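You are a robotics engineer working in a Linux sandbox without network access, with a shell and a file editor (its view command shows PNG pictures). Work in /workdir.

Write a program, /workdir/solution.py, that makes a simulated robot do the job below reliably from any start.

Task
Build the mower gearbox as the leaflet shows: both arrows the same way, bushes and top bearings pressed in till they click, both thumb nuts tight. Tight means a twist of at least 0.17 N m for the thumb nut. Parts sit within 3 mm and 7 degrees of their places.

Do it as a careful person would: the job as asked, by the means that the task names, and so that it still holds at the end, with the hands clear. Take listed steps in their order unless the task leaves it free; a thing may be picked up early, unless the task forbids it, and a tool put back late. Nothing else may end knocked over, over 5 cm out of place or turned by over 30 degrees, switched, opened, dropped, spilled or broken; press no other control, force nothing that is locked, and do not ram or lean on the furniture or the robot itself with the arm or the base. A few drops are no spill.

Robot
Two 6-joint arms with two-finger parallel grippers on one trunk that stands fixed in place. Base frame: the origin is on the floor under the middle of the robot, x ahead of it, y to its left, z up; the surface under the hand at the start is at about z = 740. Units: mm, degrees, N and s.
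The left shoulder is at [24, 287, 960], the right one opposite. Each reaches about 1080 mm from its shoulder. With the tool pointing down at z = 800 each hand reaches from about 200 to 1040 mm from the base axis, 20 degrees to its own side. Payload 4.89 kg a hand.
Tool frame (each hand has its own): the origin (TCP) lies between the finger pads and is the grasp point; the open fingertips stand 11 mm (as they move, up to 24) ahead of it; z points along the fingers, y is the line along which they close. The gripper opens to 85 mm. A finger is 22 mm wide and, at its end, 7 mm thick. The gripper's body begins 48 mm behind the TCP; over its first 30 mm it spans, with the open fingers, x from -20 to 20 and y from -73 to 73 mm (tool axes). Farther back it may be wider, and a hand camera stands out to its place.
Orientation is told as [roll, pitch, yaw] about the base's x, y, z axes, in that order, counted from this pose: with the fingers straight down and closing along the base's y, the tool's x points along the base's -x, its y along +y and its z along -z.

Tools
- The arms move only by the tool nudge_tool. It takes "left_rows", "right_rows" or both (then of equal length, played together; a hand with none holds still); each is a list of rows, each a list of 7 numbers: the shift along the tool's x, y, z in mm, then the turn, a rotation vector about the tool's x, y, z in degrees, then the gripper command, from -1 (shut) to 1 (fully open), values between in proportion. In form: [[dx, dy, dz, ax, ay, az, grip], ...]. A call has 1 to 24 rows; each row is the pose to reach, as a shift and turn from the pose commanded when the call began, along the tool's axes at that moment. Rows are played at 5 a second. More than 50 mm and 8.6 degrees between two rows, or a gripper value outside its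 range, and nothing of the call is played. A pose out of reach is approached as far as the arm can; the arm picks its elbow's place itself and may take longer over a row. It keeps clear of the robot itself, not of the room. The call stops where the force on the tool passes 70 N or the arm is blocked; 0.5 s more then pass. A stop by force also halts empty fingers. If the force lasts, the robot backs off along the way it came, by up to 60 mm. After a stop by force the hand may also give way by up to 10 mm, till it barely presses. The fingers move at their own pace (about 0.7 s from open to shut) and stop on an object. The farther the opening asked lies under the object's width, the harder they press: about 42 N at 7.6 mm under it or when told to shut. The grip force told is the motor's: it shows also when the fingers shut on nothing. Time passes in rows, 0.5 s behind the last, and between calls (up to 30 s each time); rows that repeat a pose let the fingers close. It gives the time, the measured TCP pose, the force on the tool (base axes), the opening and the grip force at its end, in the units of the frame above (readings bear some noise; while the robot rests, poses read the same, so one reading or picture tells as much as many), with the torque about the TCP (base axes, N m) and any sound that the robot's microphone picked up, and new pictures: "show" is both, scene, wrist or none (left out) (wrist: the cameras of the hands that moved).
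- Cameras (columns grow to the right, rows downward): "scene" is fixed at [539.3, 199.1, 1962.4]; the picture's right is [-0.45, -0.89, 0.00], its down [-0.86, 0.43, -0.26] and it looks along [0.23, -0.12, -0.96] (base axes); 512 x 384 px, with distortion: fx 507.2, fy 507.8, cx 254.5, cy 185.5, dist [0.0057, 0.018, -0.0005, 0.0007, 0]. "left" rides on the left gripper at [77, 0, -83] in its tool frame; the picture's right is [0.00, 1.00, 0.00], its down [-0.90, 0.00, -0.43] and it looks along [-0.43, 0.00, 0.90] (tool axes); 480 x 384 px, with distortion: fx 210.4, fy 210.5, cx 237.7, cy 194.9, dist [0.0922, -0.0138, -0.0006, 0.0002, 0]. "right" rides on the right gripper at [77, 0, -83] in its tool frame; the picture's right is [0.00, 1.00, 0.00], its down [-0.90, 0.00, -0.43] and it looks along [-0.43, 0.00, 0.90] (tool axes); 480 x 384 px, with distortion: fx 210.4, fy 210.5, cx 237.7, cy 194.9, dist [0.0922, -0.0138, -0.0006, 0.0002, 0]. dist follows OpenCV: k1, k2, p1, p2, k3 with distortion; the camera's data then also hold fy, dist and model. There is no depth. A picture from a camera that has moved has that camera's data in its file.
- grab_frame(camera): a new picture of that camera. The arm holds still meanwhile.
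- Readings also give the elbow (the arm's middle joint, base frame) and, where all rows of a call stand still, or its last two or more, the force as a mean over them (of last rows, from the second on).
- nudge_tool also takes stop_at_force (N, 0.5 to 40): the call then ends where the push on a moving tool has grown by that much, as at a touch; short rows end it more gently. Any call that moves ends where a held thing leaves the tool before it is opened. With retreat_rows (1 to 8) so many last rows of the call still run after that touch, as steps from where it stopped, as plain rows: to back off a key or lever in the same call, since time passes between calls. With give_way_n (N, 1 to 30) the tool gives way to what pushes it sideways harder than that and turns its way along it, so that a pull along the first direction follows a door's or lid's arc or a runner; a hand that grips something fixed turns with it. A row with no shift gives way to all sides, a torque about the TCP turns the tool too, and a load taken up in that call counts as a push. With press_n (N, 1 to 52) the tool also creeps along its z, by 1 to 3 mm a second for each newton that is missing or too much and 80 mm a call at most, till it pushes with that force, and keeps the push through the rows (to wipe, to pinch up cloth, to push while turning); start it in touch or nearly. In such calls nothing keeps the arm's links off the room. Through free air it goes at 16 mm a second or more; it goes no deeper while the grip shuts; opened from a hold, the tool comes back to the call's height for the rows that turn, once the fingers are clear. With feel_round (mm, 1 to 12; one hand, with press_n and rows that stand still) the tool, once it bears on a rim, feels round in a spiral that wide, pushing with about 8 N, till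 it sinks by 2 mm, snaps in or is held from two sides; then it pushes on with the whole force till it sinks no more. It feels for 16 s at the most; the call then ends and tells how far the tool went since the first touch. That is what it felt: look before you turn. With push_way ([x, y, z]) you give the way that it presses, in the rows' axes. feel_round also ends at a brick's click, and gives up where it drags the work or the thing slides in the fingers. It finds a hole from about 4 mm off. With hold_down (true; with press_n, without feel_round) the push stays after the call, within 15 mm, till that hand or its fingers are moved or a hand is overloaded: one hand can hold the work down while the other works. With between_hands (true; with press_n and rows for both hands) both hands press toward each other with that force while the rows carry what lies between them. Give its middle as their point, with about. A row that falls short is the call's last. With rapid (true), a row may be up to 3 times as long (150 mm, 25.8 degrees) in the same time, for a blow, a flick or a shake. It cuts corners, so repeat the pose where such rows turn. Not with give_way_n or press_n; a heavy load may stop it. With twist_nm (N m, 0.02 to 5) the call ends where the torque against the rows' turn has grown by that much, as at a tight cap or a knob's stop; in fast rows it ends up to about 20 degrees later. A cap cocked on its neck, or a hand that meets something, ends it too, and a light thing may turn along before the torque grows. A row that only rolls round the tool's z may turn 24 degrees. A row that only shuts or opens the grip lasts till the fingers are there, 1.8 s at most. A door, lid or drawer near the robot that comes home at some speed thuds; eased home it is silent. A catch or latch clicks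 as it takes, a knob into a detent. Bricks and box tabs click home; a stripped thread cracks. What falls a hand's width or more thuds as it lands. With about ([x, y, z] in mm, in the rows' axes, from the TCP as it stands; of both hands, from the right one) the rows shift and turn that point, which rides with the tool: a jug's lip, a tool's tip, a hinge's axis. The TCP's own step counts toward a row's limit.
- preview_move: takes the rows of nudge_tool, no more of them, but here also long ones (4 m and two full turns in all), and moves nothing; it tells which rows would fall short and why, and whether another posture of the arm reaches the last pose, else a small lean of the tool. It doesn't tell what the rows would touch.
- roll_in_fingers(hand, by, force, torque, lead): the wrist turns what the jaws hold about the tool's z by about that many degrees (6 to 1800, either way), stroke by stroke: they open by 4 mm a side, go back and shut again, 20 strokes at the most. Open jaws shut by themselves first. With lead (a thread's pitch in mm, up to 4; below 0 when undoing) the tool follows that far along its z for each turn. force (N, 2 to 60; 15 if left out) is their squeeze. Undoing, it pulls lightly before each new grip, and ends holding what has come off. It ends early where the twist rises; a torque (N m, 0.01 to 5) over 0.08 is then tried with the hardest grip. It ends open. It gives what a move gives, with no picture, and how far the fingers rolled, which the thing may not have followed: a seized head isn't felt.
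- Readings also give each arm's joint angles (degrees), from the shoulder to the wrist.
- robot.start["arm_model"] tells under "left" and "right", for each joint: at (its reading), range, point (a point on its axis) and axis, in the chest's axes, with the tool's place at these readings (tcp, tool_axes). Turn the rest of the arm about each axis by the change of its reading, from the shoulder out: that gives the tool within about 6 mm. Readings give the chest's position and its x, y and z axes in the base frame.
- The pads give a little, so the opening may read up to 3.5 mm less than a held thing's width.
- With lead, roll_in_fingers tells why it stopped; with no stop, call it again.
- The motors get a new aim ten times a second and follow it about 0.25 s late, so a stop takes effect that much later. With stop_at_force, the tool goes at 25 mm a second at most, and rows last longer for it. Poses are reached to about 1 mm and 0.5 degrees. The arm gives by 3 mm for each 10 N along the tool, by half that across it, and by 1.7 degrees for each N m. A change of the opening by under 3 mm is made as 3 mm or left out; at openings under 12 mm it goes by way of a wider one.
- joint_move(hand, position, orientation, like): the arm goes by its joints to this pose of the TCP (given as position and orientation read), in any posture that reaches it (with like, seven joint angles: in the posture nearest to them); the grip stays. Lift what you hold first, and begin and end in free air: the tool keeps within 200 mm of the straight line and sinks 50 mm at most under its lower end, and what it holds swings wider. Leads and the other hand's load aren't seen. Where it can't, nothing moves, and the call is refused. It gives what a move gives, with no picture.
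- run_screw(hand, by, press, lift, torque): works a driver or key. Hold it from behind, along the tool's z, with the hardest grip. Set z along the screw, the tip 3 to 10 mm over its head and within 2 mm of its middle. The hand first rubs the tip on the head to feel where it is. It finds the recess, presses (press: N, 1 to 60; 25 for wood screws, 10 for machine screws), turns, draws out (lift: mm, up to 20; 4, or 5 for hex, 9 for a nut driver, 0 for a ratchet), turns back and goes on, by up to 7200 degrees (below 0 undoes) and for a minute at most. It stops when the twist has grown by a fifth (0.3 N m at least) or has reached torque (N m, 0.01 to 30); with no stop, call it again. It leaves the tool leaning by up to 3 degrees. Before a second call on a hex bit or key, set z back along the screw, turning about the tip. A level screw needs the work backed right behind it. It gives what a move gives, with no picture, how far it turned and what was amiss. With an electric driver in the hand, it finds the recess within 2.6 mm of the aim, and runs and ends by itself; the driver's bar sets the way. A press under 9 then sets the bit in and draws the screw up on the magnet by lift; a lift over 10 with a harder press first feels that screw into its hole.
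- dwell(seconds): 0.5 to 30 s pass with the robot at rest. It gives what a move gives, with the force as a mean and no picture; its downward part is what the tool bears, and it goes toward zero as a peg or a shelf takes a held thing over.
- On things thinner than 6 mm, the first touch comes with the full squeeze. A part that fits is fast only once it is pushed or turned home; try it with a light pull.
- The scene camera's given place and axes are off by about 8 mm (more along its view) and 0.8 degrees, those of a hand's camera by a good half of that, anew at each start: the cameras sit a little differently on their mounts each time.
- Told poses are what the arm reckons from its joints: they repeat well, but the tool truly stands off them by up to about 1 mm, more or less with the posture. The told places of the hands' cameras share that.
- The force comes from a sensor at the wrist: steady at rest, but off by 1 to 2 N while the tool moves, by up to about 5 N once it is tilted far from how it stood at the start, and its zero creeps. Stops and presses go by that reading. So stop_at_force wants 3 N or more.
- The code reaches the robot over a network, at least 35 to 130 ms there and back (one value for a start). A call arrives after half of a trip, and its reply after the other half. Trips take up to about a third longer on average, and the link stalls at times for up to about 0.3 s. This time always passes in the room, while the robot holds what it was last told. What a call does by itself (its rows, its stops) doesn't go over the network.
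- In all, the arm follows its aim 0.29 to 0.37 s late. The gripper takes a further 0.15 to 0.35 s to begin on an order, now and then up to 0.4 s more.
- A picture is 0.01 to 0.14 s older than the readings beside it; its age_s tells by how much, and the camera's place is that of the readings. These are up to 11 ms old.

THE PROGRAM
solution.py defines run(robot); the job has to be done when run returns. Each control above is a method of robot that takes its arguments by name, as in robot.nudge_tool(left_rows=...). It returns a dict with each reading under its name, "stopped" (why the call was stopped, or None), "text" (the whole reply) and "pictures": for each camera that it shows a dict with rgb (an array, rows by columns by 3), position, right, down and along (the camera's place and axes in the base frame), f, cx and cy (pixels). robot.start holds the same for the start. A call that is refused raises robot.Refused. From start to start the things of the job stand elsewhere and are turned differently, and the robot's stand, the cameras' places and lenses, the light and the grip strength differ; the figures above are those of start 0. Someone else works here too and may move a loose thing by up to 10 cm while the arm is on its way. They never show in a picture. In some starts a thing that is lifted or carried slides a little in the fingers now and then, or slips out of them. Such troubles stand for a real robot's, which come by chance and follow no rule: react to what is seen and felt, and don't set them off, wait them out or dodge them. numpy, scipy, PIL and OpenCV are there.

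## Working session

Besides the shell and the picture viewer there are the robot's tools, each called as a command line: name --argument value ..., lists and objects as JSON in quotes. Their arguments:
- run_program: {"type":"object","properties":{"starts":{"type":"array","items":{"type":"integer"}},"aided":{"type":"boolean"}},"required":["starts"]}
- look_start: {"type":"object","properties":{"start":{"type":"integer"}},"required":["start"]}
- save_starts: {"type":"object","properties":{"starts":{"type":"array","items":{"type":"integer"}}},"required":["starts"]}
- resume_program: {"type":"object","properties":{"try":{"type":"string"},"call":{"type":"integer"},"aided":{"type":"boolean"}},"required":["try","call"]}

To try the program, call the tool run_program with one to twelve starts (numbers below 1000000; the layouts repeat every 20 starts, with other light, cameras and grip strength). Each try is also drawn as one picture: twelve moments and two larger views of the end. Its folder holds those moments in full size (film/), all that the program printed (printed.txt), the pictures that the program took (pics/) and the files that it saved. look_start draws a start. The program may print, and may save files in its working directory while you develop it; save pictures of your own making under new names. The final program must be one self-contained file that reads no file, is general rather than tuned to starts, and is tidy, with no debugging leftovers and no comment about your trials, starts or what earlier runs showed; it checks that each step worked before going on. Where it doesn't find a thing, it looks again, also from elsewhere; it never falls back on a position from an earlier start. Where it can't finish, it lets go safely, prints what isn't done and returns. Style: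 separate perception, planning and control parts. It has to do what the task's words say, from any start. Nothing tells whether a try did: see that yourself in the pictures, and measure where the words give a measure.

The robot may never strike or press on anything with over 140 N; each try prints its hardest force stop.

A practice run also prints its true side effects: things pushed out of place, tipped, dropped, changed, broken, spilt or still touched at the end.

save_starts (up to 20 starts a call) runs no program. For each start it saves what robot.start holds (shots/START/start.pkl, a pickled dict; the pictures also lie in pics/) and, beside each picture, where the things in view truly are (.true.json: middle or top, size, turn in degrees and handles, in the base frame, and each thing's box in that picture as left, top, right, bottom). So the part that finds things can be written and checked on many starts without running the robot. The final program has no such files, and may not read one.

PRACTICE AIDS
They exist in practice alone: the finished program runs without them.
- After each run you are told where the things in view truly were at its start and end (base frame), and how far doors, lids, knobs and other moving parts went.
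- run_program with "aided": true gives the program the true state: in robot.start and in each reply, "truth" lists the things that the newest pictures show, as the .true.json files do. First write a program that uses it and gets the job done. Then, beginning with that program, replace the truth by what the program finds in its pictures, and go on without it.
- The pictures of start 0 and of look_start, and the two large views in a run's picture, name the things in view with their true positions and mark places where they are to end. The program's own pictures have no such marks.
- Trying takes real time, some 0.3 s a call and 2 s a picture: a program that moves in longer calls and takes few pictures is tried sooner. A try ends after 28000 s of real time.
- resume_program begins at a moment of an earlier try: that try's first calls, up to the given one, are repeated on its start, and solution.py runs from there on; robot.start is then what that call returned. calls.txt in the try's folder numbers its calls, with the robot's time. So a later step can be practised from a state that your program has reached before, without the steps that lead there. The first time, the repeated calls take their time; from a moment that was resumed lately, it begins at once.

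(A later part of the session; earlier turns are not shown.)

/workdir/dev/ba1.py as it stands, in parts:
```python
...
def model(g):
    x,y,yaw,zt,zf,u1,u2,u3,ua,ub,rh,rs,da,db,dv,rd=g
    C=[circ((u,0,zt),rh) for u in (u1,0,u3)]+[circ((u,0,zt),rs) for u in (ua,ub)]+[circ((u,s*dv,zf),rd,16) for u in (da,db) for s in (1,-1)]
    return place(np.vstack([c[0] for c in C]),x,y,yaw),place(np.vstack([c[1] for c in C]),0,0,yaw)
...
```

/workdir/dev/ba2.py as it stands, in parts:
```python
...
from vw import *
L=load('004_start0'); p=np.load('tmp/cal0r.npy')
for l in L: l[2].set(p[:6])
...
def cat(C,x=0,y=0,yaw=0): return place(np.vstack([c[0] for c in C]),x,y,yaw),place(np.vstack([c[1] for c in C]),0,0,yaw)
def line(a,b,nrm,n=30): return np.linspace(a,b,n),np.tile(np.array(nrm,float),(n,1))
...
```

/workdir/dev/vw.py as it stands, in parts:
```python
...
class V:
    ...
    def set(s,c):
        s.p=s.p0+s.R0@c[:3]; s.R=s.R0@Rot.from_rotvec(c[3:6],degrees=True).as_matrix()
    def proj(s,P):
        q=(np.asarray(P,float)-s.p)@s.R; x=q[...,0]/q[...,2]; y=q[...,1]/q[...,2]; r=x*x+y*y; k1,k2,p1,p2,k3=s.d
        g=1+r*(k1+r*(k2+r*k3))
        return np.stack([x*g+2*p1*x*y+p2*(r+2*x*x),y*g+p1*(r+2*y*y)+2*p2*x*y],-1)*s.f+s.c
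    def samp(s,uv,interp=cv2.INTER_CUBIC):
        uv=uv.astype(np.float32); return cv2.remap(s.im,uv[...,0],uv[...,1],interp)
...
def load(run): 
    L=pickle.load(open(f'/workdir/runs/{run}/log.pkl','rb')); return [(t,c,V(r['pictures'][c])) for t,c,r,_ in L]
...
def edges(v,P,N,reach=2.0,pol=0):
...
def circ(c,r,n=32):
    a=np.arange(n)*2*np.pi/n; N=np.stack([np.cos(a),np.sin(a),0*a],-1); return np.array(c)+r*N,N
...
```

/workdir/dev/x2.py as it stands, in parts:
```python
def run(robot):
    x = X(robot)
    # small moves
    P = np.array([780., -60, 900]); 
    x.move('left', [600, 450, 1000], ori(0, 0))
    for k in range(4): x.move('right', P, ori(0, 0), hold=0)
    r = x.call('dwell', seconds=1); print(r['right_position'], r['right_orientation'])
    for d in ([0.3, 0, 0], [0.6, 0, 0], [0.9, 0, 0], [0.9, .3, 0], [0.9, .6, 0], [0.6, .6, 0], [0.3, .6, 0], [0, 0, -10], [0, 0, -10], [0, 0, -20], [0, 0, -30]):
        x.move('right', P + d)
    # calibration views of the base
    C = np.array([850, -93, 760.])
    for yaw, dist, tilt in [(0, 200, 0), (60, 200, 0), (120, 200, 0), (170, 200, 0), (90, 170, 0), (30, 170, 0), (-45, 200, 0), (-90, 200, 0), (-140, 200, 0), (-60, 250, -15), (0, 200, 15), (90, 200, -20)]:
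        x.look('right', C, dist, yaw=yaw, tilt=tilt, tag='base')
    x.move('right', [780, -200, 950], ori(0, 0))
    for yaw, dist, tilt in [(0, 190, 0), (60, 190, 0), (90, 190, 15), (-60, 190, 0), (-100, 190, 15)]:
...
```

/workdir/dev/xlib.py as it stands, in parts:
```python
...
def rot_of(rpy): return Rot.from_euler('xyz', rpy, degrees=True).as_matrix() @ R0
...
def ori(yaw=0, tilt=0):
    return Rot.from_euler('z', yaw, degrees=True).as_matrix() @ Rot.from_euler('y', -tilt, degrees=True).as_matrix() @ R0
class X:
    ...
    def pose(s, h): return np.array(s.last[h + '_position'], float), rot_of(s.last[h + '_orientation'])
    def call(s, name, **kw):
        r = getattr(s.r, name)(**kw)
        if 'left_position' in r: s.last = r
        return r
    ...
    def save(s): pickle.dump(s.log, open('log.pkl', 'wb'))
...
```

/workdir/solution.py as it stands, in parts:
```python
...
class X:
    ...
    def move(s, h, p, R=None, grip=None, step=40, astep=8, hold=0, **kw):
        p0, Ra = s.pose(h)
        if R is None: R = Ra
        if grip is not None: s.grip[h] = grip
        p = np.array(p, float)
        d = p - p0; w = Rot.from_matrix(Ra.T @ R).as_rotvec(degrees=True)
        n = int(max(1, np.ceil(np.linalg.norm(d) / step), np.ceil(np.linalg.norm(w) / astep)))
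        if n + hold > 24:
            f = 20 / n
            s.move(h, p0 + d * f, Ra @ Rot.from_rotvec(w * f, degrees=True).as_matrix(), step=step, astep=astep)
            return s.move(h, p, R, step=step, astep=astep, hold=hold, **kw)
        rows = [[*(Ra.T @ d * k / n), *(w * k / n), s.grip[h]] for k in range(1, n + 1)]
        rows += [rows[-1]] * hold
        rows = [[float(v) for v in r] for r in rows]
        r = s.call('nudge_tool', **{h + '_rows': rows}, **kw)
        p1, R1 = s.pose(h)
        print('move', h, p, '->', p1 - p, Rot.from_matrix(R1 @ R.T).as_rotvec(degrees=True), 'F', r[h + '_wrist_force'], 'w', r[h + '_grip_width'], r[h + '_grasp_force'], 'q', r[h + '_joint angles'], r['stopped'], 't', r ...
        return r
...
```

View /workdir/tmp/a.png

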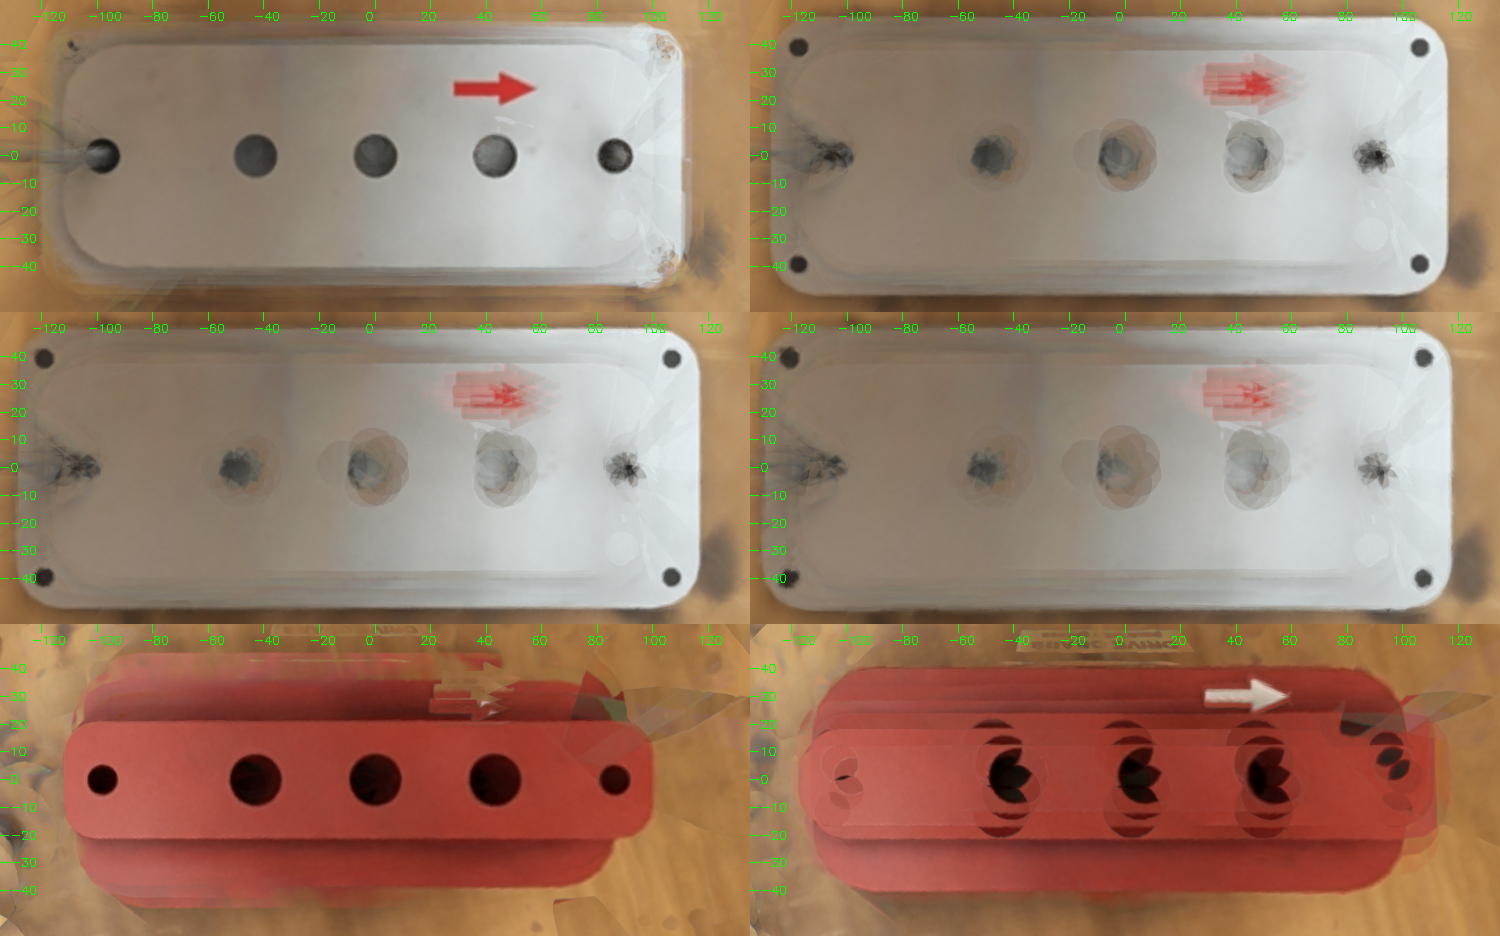

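```bash
cd /workdir; cat > dev/reach.py <<'E'
import sys,json; sys.path.insert(0,'dev')
from xlib import *
def ik(h,p,R):
    s=1 if h=='left' else -1; S=np.array([60,420*s,960.]); z=R[:,2]; W=p-242*z; d=W-S
    az=np.arctan2(d[1],d[0])+np.arcsin(134*s/np.hypot(d[0],d[1])); er=np.array([np.cos(az),np.sin(az),0]); n=np.array([-er[1],er[0],0])
    u=np.cross(z,n); u/=np.linalg.norm(u); P=d-100*u; c=((P@er)**2+P[2]**2-425**2-392**2)/(2*425*392)
    return np.degrees(np.arccos(np.clip(c,-1,1))),np.degrees(az)
def mintilt(h,xy,zs,yaws=None,m=22):
    for t in range(0,60,2):
        az=ik(h,np.array([*xy,800.]),ori())[1]
        for y in (yaws if yaws is not None else [az-8*(1 if h=='left' else -1)]):
            if all(ik(h,np.array([*xy,z]),ori(y,t))[0]>m for z in zs): return t
    return 99
if __name__=='__main__':
  print(ik('left',np.array([539.5,151.3,1051.7]),ori()),ik('right',np.array([634.3,-295.9,1034.1]),ori()))
  for s in range(20):
    T={}
    for c in ['scene','left','right']:
        for t in json.load(open(f'/workdir/shots/{s}/pics/000_{c}.true.json'))['things']: T[(t['name'],tuple(t['centre']))]=t
    T=list(T.values()); b=[t for t in T if t['name']=='gearbox base'][0]; c=[t for t in T if t['name']=='gearbox cover'][0]
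    a=np.radians(b['yaw']+180); e=np.array([np.cos(a),np.sin(a)]); o=np.array(b['centre'][:2])+6*e
    st={h:[mintilt(h,o+u*e,(780,870)) for u in (86,43,0,-43,-98)] for h in ('left','right')}
    cv={h:(mintilt(h,c['centre'][:2],(800,900),[c['yaw'],c['yaw']+180]),mintilt(h,b['centre'][:2],(820,920),[b['yaw'],b['yaw']+180])) for h in ('left','right')}
    far=[(t['name'],m) for t in T if 'gearbox' not in t['name'] for m in [min(mintilt(h,t['centre'][:2],(770,850)) for h in ('left','right'))] if m>0]
    print(s,'L',st['left'],'R',st['right'],'cover',cv['left'],cv['right'],far)
E
python3 dev/reach.py
```

```text
(np.float64(96.09589116683486), np.float64(-15.154885513155968)) (np.float64(91.98110611473138), np.float64(-0.9895820566097736))
0 L [0, 8, 16, 24, 40] R [0, 0, 0, 4, 18] cover (99, 22) (0, 0) [('hollow dowel', 8), ('bronze bush', 12)]
1 L [0, 0, 0, 2, 10] R [0, 0, 0, 0, 0] cover (99, 0) (0, 0) [('long shaft', 18), ('short shaft', 24), ('short shaft', 32), ('hollow dowel', 32), ('bronze bush', 4)]
2 L [24, 22, 22, 22, 24] R [0, 4, 12, 20, 34] cover (99, 99) (0, 20) [('double gear', 24)]
3 L [0, 0, 2, 8, 14] R [6, 0, 0, 0, 0] cover (99, 12) (0, 0) [('short shaft', 2), ('short shaft', 2), ('bronze bush', 16)]
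4 L [16, 14, 14, 12, 12] R [28, 18, 8, 0, 0] cover (99, 99) (0, 10) [('bronze bush', 10)]
5 L [12, 4, 0, 0, 0] R [10, 2, 0, 0, 0] cover (99, 0) (0, 0) [('short shaft', 2), ('short shaft', 4), ('gear spacer', 26), ('large gear', 6), ('small gear', 20)]
6 L [0, 0, 2, 10, 18] R [0, 0, 0, 0, 0] cover (99, 8) (0, 0) [('long shaft', 6), ('short shaft', 4), ('short shaft', 2), ('hollow dowel', 22), ('bronze bush', 18)]
7 L [0, 0, 0, 0, 0] R [0, 0, 0, 0, 2] cover (99, 0) (12, 0) [('bronze bush', 6)]
8 L [0, 0, 0, 0, 2] R [10, 6, 0, 0, 0] cover (99, 0) (0, 4) [('gear spacer', 8), ('bronze bush', 24)]
9 L [34, 24, 14, 8, 0] R [0, 0, 0, 0, 0] cover (99, 22) (18, 0) [('large gear', 6), ('hollow dowel', 4), ('top bearing', 22)]
10 L [0, 0, 0, 0, 0] R [18, 12, 6, 2, 0] cover (58, 0) (99, 16) [('large gear', 6)]
11 L [0, 0, 0, 0, 0] R [0, 0, 0, 0, 0] cover (99, 0) (0, 0) [('hollow dowel', 2), ('bronze bush', 8)]
12 L [0, 6, 16, 28, 52] R [2, 4, 8, 12, 20] cover (99, 20) (0, 26) [('short shaft', 4)]
13 L [6, 0, 0, 0, 0] R [0, 0, 0, 0, 0] cover (99, 0) (0, 0) [('hollow dowel', 32), ('bronze bush', 2), ('bronze bush', 26)]
14 L [0, 0, 0, 4, 10] R [20, 14, 8, 4, 0] cover (99, 8) (0, 20) [('bronze bush', 24), ('top bearing', 2)]
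15 L [0, 0, 6, 12, 22] R [0, 0, 0, 0, 0] cover (99, 14) (0, 0) [('short shaft', 2), ('hollow dowel', 6), ('hollow dowel', 2), ('bronze bush', 12), ('top bearing', 18)]
16 L [36, 24, 12, 4, 0] R [2, 0, 0, 0, 0] cover (99, 14) (0, 0) [('short shaft', 2), ('hollow dowel', 12), ('top bearing', 30)]
17 L [0, 0, 0, 0, 0] R [2, 0, 0, 0, 0] cover (99, 0) (0, 0) [('large gear', 28), ('bronze bush', 8)]
18 L [0, 0, 0, 0, 2] R [14, 8, 2, 0, 0] cover (99, 0) (6, 8) [('small gear', 20), ('hollow dowel', 8), ('bronze bush', 14)]
19 L [24, 14, 4, 0, 0] R [20, 12, 4, 0, 0] cover (99, 6) (18, 6) [('gear spacer', 2), ('bronze bush', 2)]
```

```bash
cd /workdir; python3 - <<'E'
import sys; sys.path.insert(0,'dev')
from vw import *
L=load('004_start0')
out=[]
for i in (31,32,33):
    v=L[i][2]; res=0.55
    a,b=np.meshgrid(np.arange(-130,130,res),np.arange(260,-40,-res))
    P=np.stack([650-a,a*0-150,950+b],-1)
    im=np.clip((np.clip(v.samp(v.proj(P)),0,255)/255)**0.55*255,0,255).astype(np.uint8)[:,:,::-1].copy()
    for u in range(-120,121,20):
        cv2.line(im,(int((u+130)/res),0),(int((u+130)/res),im.shape[0]),(0,255,0) if u==0 else (255,255,0),1) if u%40==0 else None
        cv2.putText(im,str(u),(int((u+130)/res)-10,12),0,.35,(0,0,255))
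    for z in range(-20,260,20):
        cv2.line(im,(0,int((260-z)/res)),(im.shape[1] if z%40==0 else 30,int((260-z)/res)),(255,255,0),1); cv2.putText(im,str(z),(2,int((260-z)/res)),0,.35,(0,0,255))
    out.append(im)
cv2.imwrite('tmp/a.png',np.hstack(out))
E
```

```text
(no output)
```

View /workdir/tmp/a.png

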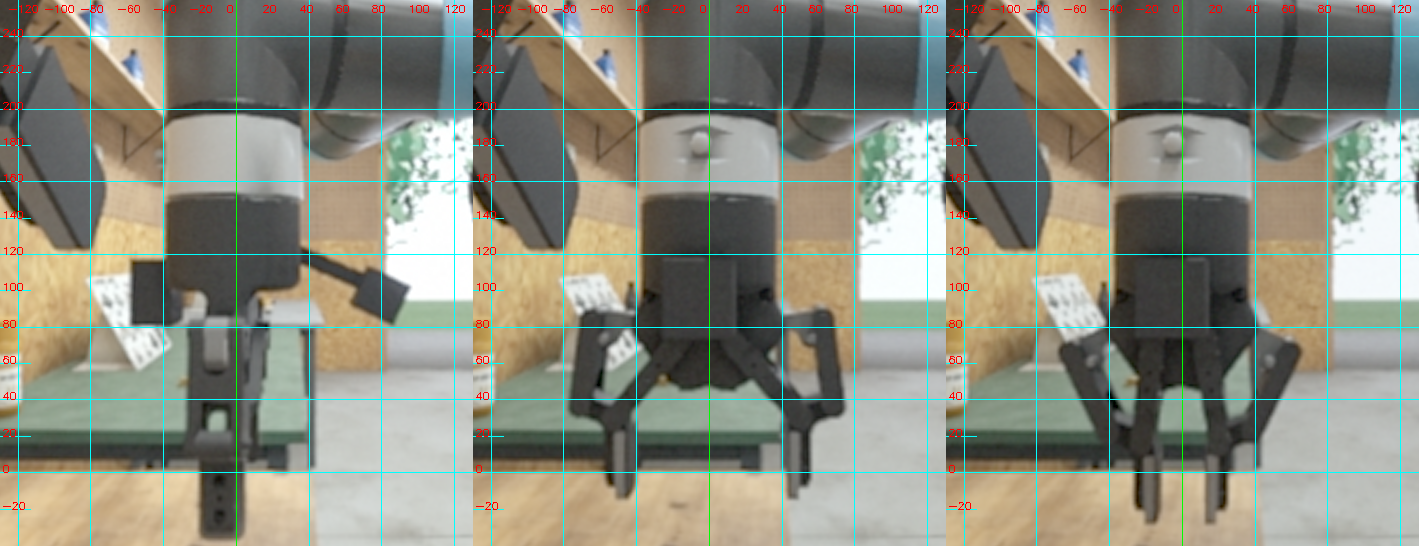

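```bash
cd /workdir; python3 - <<'E'
import sys; sys.path.insert(0,'dev')
from vw import *
from xlib import rot_of
for run in ('003_start0','004_start0'):
    L=pickle.load(open(f'runs/{run}/log.pkl','rb'))
    for h in ('left','right'):
        o=[]
        for t,c,r,last in L:
            if c!=h: continue
            v=V(r['pictures'][c]); R=rot_of(last[c+'_orientation']); p=np.array(last[c+'_position'])
            o.append([*(R.T@(v.p0-p)),*Rot.from_matrix(R.T@v.R0).as_euler('zyx',degrees=True)])
        print(run,h,np.mean(o,0),np.std(o,0))
for s in range(6):
    st=pickle.load(open(f'shots/{s}/start.pkl','rb'))
    for c in ('left','right'):
        v=V(st['pictures'][c]); R=rot_of(st[c+'_orientation']); p=np.array(st[c+'_position'])
        print(s,c,R.T@(v.p0-p),Rot.from_matrix(R.T@v.R0).as_euler('zyx',degrees=True),v.f,v.c,st['pictures'][c]['dist'])
E
```

```text
003_start0 left [ 76.9   -0.61 -82.47  90.   -25.47   0.04] [0.25 0.22 0.2  0.05 0.03 0.05]
003_start0 right [ 77.01   0.2  -83.44  90.04 -25.46   0.03] [0.17 0.19 0.14 0.01 0.02 0.04]
004_start0 left [ 76.8   -0.02 -82.1   89.98 -25.53  -0.03] [0.06 0.06 0.01 0.01 0.   0.01]
004_start0 right [ 76.98   0.04 -83.44  90.01 -25.48   0.02] [0.25 0.24 0.17 0.04 0.04 0.06]
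0 left [ 76.7  -0.7 -82.3] [ 90.01 -25.45   0.06] [210.4 210.5] [237.7 194.9] [ 0.09 -0.01 -0.    0.    0.  ]
0 right [ 77.    0.  -83.4] [ 90.03 -25.49   0.09] [210.4 210.5] [237.7 194.9] [ 0.09 -0.01 -0.    0.    0.  ]
1 left [ 76.3  -0.1 -82.9] [ 90.12 -25.53   0.1 ] [210.4 210.5] [237.7 194.9] [ 0.09 -0.01 -0.    0.    0.  ]
1 right [ 77.1   -0.23 -83.2 ] [ 90.12 -25.51   0.09] [210.4 210.5] [237.7 194.9] [ 0.09 -0.01 -0.    0.    0.  ]
2 left [ 77.2    0.26 -82.8 ] [ 90.11 -25.48  -0.02] [210.4 210.5] [237.7 194.9] [ 0.09 -0.01 -0.    0.    0.  ]
2 right [ 76.95  -0.09 -83.33] [ 90.06 -25.52  -0.01] [210.4 210.5] [237.7 194.9] [ 0.09 -0.01 -0.    0.    0.  ]
3 left [ 77.5  -0.1 -82.5] [ 89.94 -25.64  -0.03] [210.4 210.5] [237.7 194.9] [ 0.09 -0.01 -0.    0.    0.  ]
3 right [ 76.6   0.3 -83.3] [ 89.96 -25.65  -0.04] [210.4 210.5] [237.7 194.9] [ 0.09 -0.01 -0.    0.    0.  ]
4 left [ 76.44   0.7  -82.67] [ 90.08 -25.55   0.01] [210.4 210.5] [237.7 194.9] [ 0.09 -0.01 -0.    0.    0.  ]
4 right [ 76.8  -0.2 -83.4] [ 90.08 -25.49  -0.05] [210.4 210.5] [237.7 194.9] [ 0.09 -0.01 -0.    0.    0.  ]
5 left [ 76.     0.57 -82.6 ] [ 89.92 -25.39  -0.08] [210.4 210.5] [237.7 194.9] [ 0.09 -0.01 -0.    0.    0.  ]
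5 right [ 76.85  -0.1  -83.63] [ 90.02 -25.4   -0.08] [210.4 210.5] [237.7 194.9] [ 0.09 -0.01 -0.    0.    0.  ]
```

```bash
cd /workdir; cat > dev/x3.py <<'E'
def run(robot):
    x = X(robot)
    h = 'right'
    p, R = x.pose(h)
    cmd = [p, R]
    M = np.array([[0, -0.9028, -0.43], [1, 0, 0], [0, -0.43, 0.9028]])
    def go(p, R, hold=0, pic=True):
        p0, Ra = cmd
        p = np.array(p, float)
        d = p - p0; w = Rot.from_matrix(Ra.T @ R).as_rotvec(degrees=True)
        n = int(max(1, np.ceil(np.linalg.norm(d) / 45), np.ceil(np.linalg.norm(w) / 8)))
        rows = [[*map(float, Ra.T @ d * k / n), *map(float, w * k / n), 1] for k in range(1, n + 1)]
        r = x.call('nudge_tool', right_rows=rows + [rows[-1]] * hold, show='wrist')
        cmd[:] = p, R
        c = r['pictures'][h]
        Rc = np.array([c['right'], c['down'], c['along']]).T @ M.T
        print(p, 'tcp', np.array(r[h + '_position']) - p, 'cam', np.array(c['position']) - Rc @ [77, 0, -83] - p, Rot.from_matrix(Rc @ R.T).as_rotvec(degrees=True), 'age', c['age_s'], 'hold', hold)
        x.log.append(('t', h, r, r))
    P = np.array([780., -90, 870])
    for k in range(3): go(P, ori(), k)
    for d in ([0.3, 0, 0], [0.6, 0, 0], [0.6, .3, 0], [0, 0, -10], [0, 0, -20], [0, 0, -10], [0, 0, 0], [0, 0, 30], [0, 0, 0]):
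        go(P + d, ori())
    for d in ([0, 77, 0], [0, 0, 0], [50, 0, 0], [0, 0, 0]):
        go(P + d, ori(), 1)
    for y in (60, 120, 60, 0, -60): go(P, ori(y), 1)
    x.save()
E
cat dev/xlib.py dev/x3.py > solution.py
```

```text
(no output)
```

run_program --starts '[0]'

```text
start 0: the program ran to its end; ended at 33 s after 21 calls; force stops 0; side effects: none; picture: runs/005_start0/film.png
truly, at the start (base frame, mm): gearbox base middle [877.0, -93.0, 783.0], turned 3.0 degrees; long shaft middle [873.0, 214.0, 793.0], turned -61.0 degrees; short shaft middle [893.0, 179.0, 783.0], turned -61.0 degrees; short shaft middle [912.0, 144.0, 783.0], turned -61.0 degrees; gear spacer middle [620.0, 157.0, 746.0], turned -111.0 degrees; large gear middle [759.0, 596.0, 752.0], turned -103.0 degrees; double gear middle [717.0, 454.0, 756.0], turned 126.0 degrees; small gear middle [634.0, 340.0, 750.0], turned 124.0 degrees; gearbox cover middle [918.0, -306.0, 768.0], turned 166.0 degrees; hollow dowel middle [719.0, 308.0, 751.0], turned -96.0 degrees; hollow dowel middle [979.0, 263.0, 751.0], turned -133.0 degrees; belt pulley middle [744.0, -326.0, 751.0], turned -168.0 degrees; bronze bush middle [916.0, 6.0, 749.0], turned -116.0 degrees; bronze bush middle [645.0, 90.0, 749.0], turned 92.0 degrees; bronze bush middle [741.0, 119.0, 749.0], turned 80.0 degrees; top bearing middle [736.0, -237.0, 748.0], turned 147.0 degrees
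truly, at the end (base frame, mm): gearbox base middle [877.0, -93.0, 783.0], turned 3.0 degrees; long shaft middle [873.0, 214.0, 793.0], turned -61.0 degrees; short shaft middle [893.0, 179.0, 783.0], turned -61.0 degrees; short shaft middle [912.0, 144.0, 783.0], turned -61.0 degrees; gear spacer middle [620.0, 157.0, 746.0], turned -111.0 degrees; large gear middle [759.0, 596.0, 752.0], turned -103.0 degrees; double gear middle [717.0, 454.0, 756.0], turned 126.0 degrees; small gear middle [634.0, 340.0, 750.0], turned 124.0 degrees; gearbox cover middle [918.0, -306.0, 768.0], turned 166.0 degrees; hollow dowel middle [719.0, 308.0, 751.0], turned -96.0 degrees; hollow dowel middle [979.0, 263.0, 751.0], turned -133.0 degrees; belt pulley middle [744.0, -326.0, 751.0], turned -168.0 degrees; bronze bush middle [916.0, 6.0, 749.0], turned -116.0 degrees; bronze bush middle [645.0, 90.0, 749.0], turned 92.0 degrees; bronze bush middle [741.0, 119.0, 749.0], turned 80.0 degrees; top bearing middle [736.0, -237.0, 748.0], turned 147.0 degrees
[780. -90. 870.] tcp [-0.2  0.5  0. ] cam [-0.36  0.42  0.35] [-0.12  0.04 -0.01] age 0.032 hold 0
[780. -90. 870.] tcp [ 0.5 -0.3 -0.1] cam [0.54 0.14 0.53] [-0.07 -0.02 -0.05] age 0.033 hold 1
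[780. -90. 870.] tcp [ 0.5 -0.3 -0.1] cam [0.54 0.14 0.53] [-0.07 -0.02 -0.05] age 0.044 hold 2
[780.3 -90.  870. ] tcp [ 0.2 -0.3 -0.1] cam [0.23 0.14 0.53] [-0.07 -0.02 -0.05] age 0.022 hold 0
[780.6 -90.  870. ] tcp [-0.1 -0.3 -0.1] cam [-0.07  0.14  0.53] [-0.07 -0.02 -0.05] age 0.046 hold 0
[780.6 -89.7 870. ] tcp [-0.1 -0.6 -0.1] cam [-0.06 -0.16  0.53] [-0.07 -0.02 -0.05] age 0.047 hold 0
[780. -90. 860.] tcp [ 0.4 -0.6 -0.1] cam [ 0.28 -0.63  0.29] [-0.06  0.01 -0.03] age 0.025 hold 0
[780. -90. 850.] tcp [ 0.5 -0.4 -0.5] cam [ 0.39 -0.48 -0.21] [-0.08  0.01 -0.05] age 0.036 hold 0
[780. -90. 860.] tcp [ 0.4 -0.6  0.3] cam [ 0.15 -0.52  0.56] [-0.06 -0.04 -0.03] age 0.047 hold 0
[780. -90. 870.] tcp [ 0.1 -0.5 -0.5] cam [ 0.13 -0.57  0.03] [-0.07 -0.02 -0.04] age 0.024 hold 0
[780. -90. 900.] tcp [ 0.4  0.4 -0.2] cam [0.47 0.31 0.37] [-0.09 -0.05 -0.05] age 0.045 hold 0
[780. -90. 870.] tcp [ 0.2 -0.3 -0.2] cam [ 0.1  -0.42  0.5 ] [-0.07 -0.   -0.02] age 0.046 hold 0
[780. -13. 870.] tcp [ 0.2  0.1 -0.1] cam [0.34 0.14 0.64] [-0.1  -0.03 -0.01] age 0.048 hold 1
[780. -90. 870.] tcp [-0.1 -0.1 -0.1] cam [-0.35  0.12  0.46] [-0.   -0.04 -0.06] age 0.026 hold 1
[830. -90. 870.] tcp [ 0.3  0.  -0.4] cam [0.07 0.16 0.07] [-0.07  0.02 -0.03] age 0.037 hold 1
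[780. -90. 870.] tcp [ 0.1  0.1 -0.3] cam [-0.11  0.33  0.38] [-0.07 -0.06 -0.04] age 0.048 hold 1
[780. -90. 870.] tcp [ 0.1  0.2 -0.4] cam [-0.21  0.31  0.19] [ 0.    0.03 -0.12] age 0.051 hold 1
[780. -90. 870.] tcp [ 0.6  0.  -0.3] cam [0.16 0.02 0.21] [-0.07  0.14 -0.05] age 0.043 hold 1
[780. -90. 870.] tcp [ 0.5  0.2 -0.1] cam [0.3  0.47 0.56] [ 0.04 -0.   -0.25] age 0.036 hold 1
[780. -90. 870.] tcp [ 0.5  0.3 -0.1] cam [0.35 0.45 0.75] [-0.05 -0.11 -0.05] age 0.038 hold 1
[780. -90. 870.] tcp [0.5 0.3 0. ] cam [0.31 0.05 0.69] [-0.17  0.01  0.11] age 0.028 hold 1
```

```bash
cd /workdir; python3 - <<'E'
import sys; sys.path.insert(0,'dev')
from ba2 import *
from xlib import ori,rot_of
Lg=pickle.load(open('runs/005_start0/log.pkl','rb')); L=load('005_start0')
P0=np.array([780.,-90,870]); cmds=[(P0,0)]*3+[(P0+d,0) for d in ([0.3, 0, 0], [0.6, 0, 0], [0.6, .3, 0], [0, 0, -10], [0, 0, -20], [0, 0, -10], [0, 0, 0], [0, 0, 30], [0, 0, 0],[0, 77, 0], [0, 0, 0], [50, 0, 0], [0, 0, 0])]+[(P0,y) for y in (60,120,60,0,-60)]
M = np.array([[0, -0.9028, -0.43], [1, 0, 0], [0, -0.43, 0.9028]])
P,N=cat([circ((u,0,758),7.8) for u in (43.125,0,-43.125)]+[circ((u,0,758),6.25) for u in (86.25,-98.25)]+[circ((106.3,s*39.1,747.1),3.25,16) for s in (1,-1)],*p[6:9])
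for (t,c,v),(cp,yaw),l in zip(L,cmds,Lg):
    out=[]
    for mode in 'cam','cmd','tcp':
        if mode=='cmd': R=ori(yaw); v.p0=cp+R@[77,0,-83.4]; v.R0=R@M
        if mode=='tcp': R=rot_of(l[2]['right_orientation']); v.p0=np.array(l[2]['right_position'])+R@[77,0,-83.4]; v.R0=R@M
        v.set(p[:6]); d=np.zeros(3)
        for it in range(3):
            e,n,ok,w=edges(v,P+d,N,2,1)
            d=least_squares(lambda d:(((v.proj(P+d)-e)*n).sum(1))[ok],d,loss='cauchy',f_scale=.3).x
        out.append(d)
    print(cp,yaw,'cam',out[0],'cmd',out[1],'tcp',out[2])
E
```

```text
[780. -90. 870.] 0 cam [ 0.2  -0.17  0.01] cmd [ 0.6  -0.33  0.17] tcp [ 0.4  -0.04  0.17]
[780. -90. 870.] 0 cam [0.27 0.11 0.22] cmd [-0.3   0.15  0.04] tcp [ 0.2  -0.15 -0.05]
[780. -90. 870.] 0 cam [0.27 0.11 0.23] cmd [-0.3   0.15  0.04] tcp [ 0.2  -0.15 -0.05]
[780.3 -90.  870. ] 0 cam [0.26 0.11 0.23] cmd [0.   0.15 0.06] tcp [ 0.2  -0.15 -0.05]
[780.6 -90.  870. ] 0 cam [0.25 0.1  0.22] cmd [0.3  0.14 0.05] tcp [ 0.2  -0.16 -0.04]
[780.6 -89.7 870. ] 0 cam [0.25 0.11 0.23] cmd [0.29 0.44 0.04] tcp [ 0.19 -0.17 -0.06]
[780. -90. 860.] 0 cam [ 0.08 -0.27  0.1 ] cmd [-0.19  0.52  0.27] tcp [ 0.21 -0.08  0.17]
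[780. -90. 850.] 0 cam [ 0.21 -0.13 -0.06] cmd [-0.18  0.53  0.58] tcp [0.32 0.13 0.09]
[780. -90. 860.] 0 cam [ 0.   -0.15 -0.05] cmd [-0.19  0.51 -0.31] tcp [ 0.21 -0.09 -0.01]
[780. -90. 870.] 0 cam [ 0.08 -0.22  0.07] cmd [-0.07  0.54  0.4 ] tcp [ 0.03  0.04 -0.1 ]
[780. -90. 900.] 0 cam [ 0.25 -0.3   0.26] cmd [-0.32 -0.34  0.16] tcp [ 0.08  0.06 -0.04]
[780. -90. 870.] 0 cam [ 0.15 -0.25  0.02] cmd [ 0.05  0.34 -0.08] tcp [ 0.25  0.04 -0.28]
[780. -13. 870.] 0 cam [ 0.15 -0.37  0.04] cmd [-0.21 -0.32 -0.44] tcp [-0.02 -0.42 -0.39]
[780. -90. 870.] 0 cam [ 0.12 -0.08 -0.03] cmd [ 0.42 -0.14 -0.19] tcp [ 0.33 -0.33 -0.32]
[830. -90. 870.] 0 cam [-0.    0.04 -0.08] cmd [-0.04  0.02  0.28] tcp [ 0.26  0.02 -0.12]
[780. -90. 870.] 0 cam [ 0.15 -0.02 -0.09] cmd [ 0.19 -0.18 -0.25] tcp [ 0.4  -0.06 -0.25]
[780. -90. 870.] 60 cam [ 0.13 -0.3  -0.12] cmd [ 0.41 -0.51  0.13] tcp [ 0.48 -0.41 -0.23]
[780. -90. 870.] 120 cam [ 0.14 -0.3  -0.52] cmd [ 0.28 -0.14 -0.1 ] tcp [ 0.69 -0.35 -0.55]
[780. -90. 870.] 60 cam [ 0.26 -0.1   0.01] cmd [ 0.08 -0.36 -0.39] tcp [ 0.51 -0.36 -0.09]
[780. -90. 870.] 0 cam [ 0.29 -0.04  0.1 ] cmd [-0.19 -0.36 -0.55] tcp [ 0.44 -0.14 -0.39]
[780. -90. 870.] -60 cam [ 0.29 -0.26  0.07] cmd [ 0.   -0.12 -0.29] tcp [ 0.56  0.17 -0.09]
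```

```bash
mkdir -p /workdir/src; cd /workdir; cat > src/00_head.py <<'E'
"""Builds the mower gearbox of the leaflet with two arms.

The file has five parts: the kit's measures, perception, planning, control and the job itself.
Lengths are in mm, angles in degrees and forces in N, all in the robot's base frame.
"""
import itertools
import re
from dataclasses import dataclass, field, replace

import cv2
import numpy as np
from scipy.ndimage import gaussian_filter1d, maximum_filter
from scipy.optimize import least_squares
from scipy.spatial.transform import Rotation

UP = np.array([0.0, 0.0, 1.0])
TOOL_DOWN = np.diag([-1.0, 1.0, -1.0])


def wrap(angle):
    return (angle + 180.0) % 360.0 - 180.0


def turn_about(axis, angle):
    return Rotation.from_rotvec(np.multiply.outer(angle, axis), degrees=True).as_matrix()


def heading(yaw):
    return np.array([np.cos(np.radians(yaw)), np.sin(np.radians(yaw)), 0.0])


def apart(a, b):
    """The level distance between two points."""
    return float(np.hypot(a[0] - b[0], a[1] - b[1]))


@dataclass(frozen=True)
class Pose:
    """A tool pose whose fingers close along a level line.

    At yaw 0 the camera is on the robot's side. A tilt below 0 lifts the camera.
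    """
    position: np.ndarray
    yaw: float = 0.0
    tilt: float = 0.0

    @property
    def axes(self):
        return turn_about(UP, self.yaw) @ turn_about([0, -1, 0], self.tilt) @ TOOL_DOWN

    def moved(self, shift):
        return replace(self, position=self.position + shift)

    def raised(self, height):
        return self.moved(height * UP)

    def at_height(self, z):
        return self.raised(z - self.position[2])


E
cat > dev/c1.py <<'E'
import pickle, time
np.set_printoptions(suppress=True, precision=2, linewidth=200)
FINGER_OPEN = 85.0
class Reach:
    def __init__(self, model, chest):
        point = np.array(model['point']) + chest
        tcp = np.array(model['tcp']) + chest
        across = np.array(model['axis'][1])
        self.shoulder = point[0]
        self.upper = np.linalg.norm(np.cross(point[3] - point[1], across))
        self.fore = np.linalg.norm(np.cross(point[4] - point[3], across))
        self.offset = (point[6] - point[0]) @ across
        self.wrist = np.linalg.norm(point[6] - point[5])
        self.hand = np.linalg.norm(tcp - point[6])
    def solve(self, pose):
        axes = pose.axes
        out = pose.position - self.hand * axes[:, 2] - self.shoulder
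        azimuth = np.degrees(np.arctan2(out[1], out[0]) - np.arcsin(self.offset / np.hypot(out[0], out[1])))
        across = heading(azimuth + 90)
        link = np.cross(axes[:, 2], across); link /= np.linalg.norm(link)
        span = out - self.wrist * link - self.offset * across
        bend = (span @ span - self.upper ** 2 - self.fore ** 2) / (2 * self.upper * self.fore)
        roll = np.degrees(np.arctan2(-axes[:, 1] @ link, -axes[:, 0] @ link))
        return np.degrees(np.arccos(np.clip(bend, -1, 1))), roll, azimuth
    def holds(self, pose, bend=20):
        elbow, roll, _ = self.solve(pose)
        return elbow >= bend and abs(roll) <= 169
    def unwound(self, pose):
        azimuth = self.solve(pose)[2]
        return replace(pose, yaw=azimuth + wrap(pose.yaw - azimuth))
    def nearest(self, pose, bend=16):
        inward = (self.shoulder - pose.position) * [1, 1, 0]; inward /= np.linalg.norm(inward)
        while self.solve(pose)[0] < bend: pose = pose.moved(4 * inward)
        return pose
class Arm:
    def __init__(s, robot, side):
        s.robot, s.side = robot, side
        s.reach = Reach(robot.start['arm_model'][side], np.array(robot.start['chest position']))
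        s.opening = 85.0; s.note(robot.start); s.aim = s.position, s.axes; s.samples = 1
    def note(s, reply):
        s.reply = reply
        s.position = np.array(reply[s.side + '_position'])
        s.axes = Rotation.from_euler('xyz', reply[s.side + '_orientation'], degrees=True).as_matrix() @ TOOL_DOWN
        s.force = np.array(reply[s.side + '_wrist_force']); s.width = reply[s.side + '_grip_width']
    @property
    def pose(s):
        p, R = s.aim
        yaw = np.degrees(np.arctan2(-R[0, 1], R[1, 1]))
        return s.reach.unwound(Pose(p, yaw, np.degrees(np.arctan2(R[:, 2] @ heading(yaw), -R[2, 2]))))
    def play(s, poses, **opt):
        for k in range(0, len(poses), 24):
            p, R = s.aim; chunk = poses[k:k + 24]
            rows = [[*map(float, R.T @ (q.position - p)), *map(float, Rotation.from_matrix(R.T @ q.axes).as_rotvec(degrees=True)), s.opening / 42.5 - 1] for q in chunk]
            reply = s.robot.nudge_tool(**{s.side + '_rows': rows}, **opt); s.note(reply)
            p, R = chunk[-1].position, chunk[-1].axes
            if reply['stopped'] or 'press_n' in opt or np.linalg.norm(s.position - p) > 3:
                s.aim, s.samples = (s.position, s.axes), 1
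                print('  resync', s.side, s.position - p, reply['stopped'])
                break
            s.samples = min(s.samples + 1, 8)
            s.aim = p + (s.position - p) / s.samples, Rotation.from_rotvec(Rotation.from_matrix(s.axes @ R.T).as_rotvec() / s.samples).as_matrix() @ R
        return reply
    def line(s, a, b, step, turn):
        b = s.reach.unwound(b)
        n = int(np.ceil(max(np.linalg.norm(b.position - a.position) / step, np.hypot(b.yaw - a.yaw, b.tilt - a.tilt) / turn, 1e-6)))
        return [Pose(a.position + (b.position - a.position) * t, a.yaw + (b.yaw - a.yaw) * t, a.tilt + (b.tilt - a.tilt) * t) for t in np.arange(1, n + 1) / n]
    def move(s, goal, step=45, turn=8, hold=0, **opt):
        poses = s.line(s.pose, goal, step, turn)
        return s.play(poses + poses[-1:] * hold, **opt)
    def travel(s, goal, z=882):
        a = s.pose; poses = []
        if a.position[2] < z - 2:
            poses += s.line(a, a.at_height(z), 60, 20); poses += poses[-1:]; a = poses[-1]
        poses += s.line(a, goal.at_height(max(z, goal.position[2])), 70, 20)
        poses = [s.reach.nearest(q) for q in poses]
        if goal.position[2] < z - 2:
            poses += poses[-1:]; poses += s.line(poses[-1], goal, 45, 20)
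        return s.play(poses + poses[-1:], rapid=True)
    def snap(s, tag):
        r = s.robot.grab_frame(camera=s.side); LOG.append((tag, s.side, r, s.reply)); return r['pictures'][s.side]
LOG = []
EYE = np.array([77.0, 0, -83])
def sight(target, distance, yaw, tilt, off=13.5):
    axes = Pose(np.zeros(3), yaw, tilt).axes
    ray = axes @ np.array([-np.sin(np.radians(off)), 0, np.cos(np.radians(off))])
    return Pose(target - distance * ray - axes @ EYE, yaw, tilt)
def eye_at(place, yaw, tilt):
    return Pose(np.array(place, float) - Pose(np.zeros(3), yaw, tilt).axes @ EYE, yaw, tilt)
def run(robot):
    arms = {h: Arm(robot, h) for h in ('left', 'right')}
    park = lambda a: a.travel(Pose(np.array([560., 520 if a.side == 'left' else -520, 1000])))
    truth = robot.start['truth']
    b = [t for t in truth if t['name'] == 'gearbox base'][0]
    for a in arms.values(): park(a)
    r = robot.grab_frame(camera='scene'); LOG.append(('scene', 'scene', r, None))
    for h, ys in (('left', (560, 380, 200, 20)), ('right', (-520, -340, -160))):
        a = arms[h]
        for y in ys:
            a.travel(eye_at([710, y, 990], 0, -10)); a.snap('survey')
        for y in ys[::-1]:
            az = a.reach.solve(Pose(np.array([850., y, 900])))[2]
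            a.travel(a.reach.nearest(eye_at([890, y, 990], az + (160 if h == 'left' else -160), -25))); a.snap('survey')
        C = np.array([*b['centre'][:2], 758.])
        az = a.reach.solve(Pose(C))[2]
        sg = 1 if h == 'left' else -1
        for dy, tilts in ((160, (-22, -30)), (90, (0, -10)), (0, (15, 22)), (-80, (0, -10)), (-160, (0, -10, -20, -30))):
            c = [sight(C, 205, az + sg * dy, t) for t in tilts]
            q = next((q for q in c if a.reach.holds(q)), c[-1])
            q = a.reach.nearest(q.at_height(max(q.position[2], 872)), 20)
            a.travel(q); a.snap('calib')
        park(a)
    pickle.dump(LOG, open('log.pkl', 'wb'))
E
cat src/00_head.py dev/c1.py > solution.py
```

```text
(no output)
```

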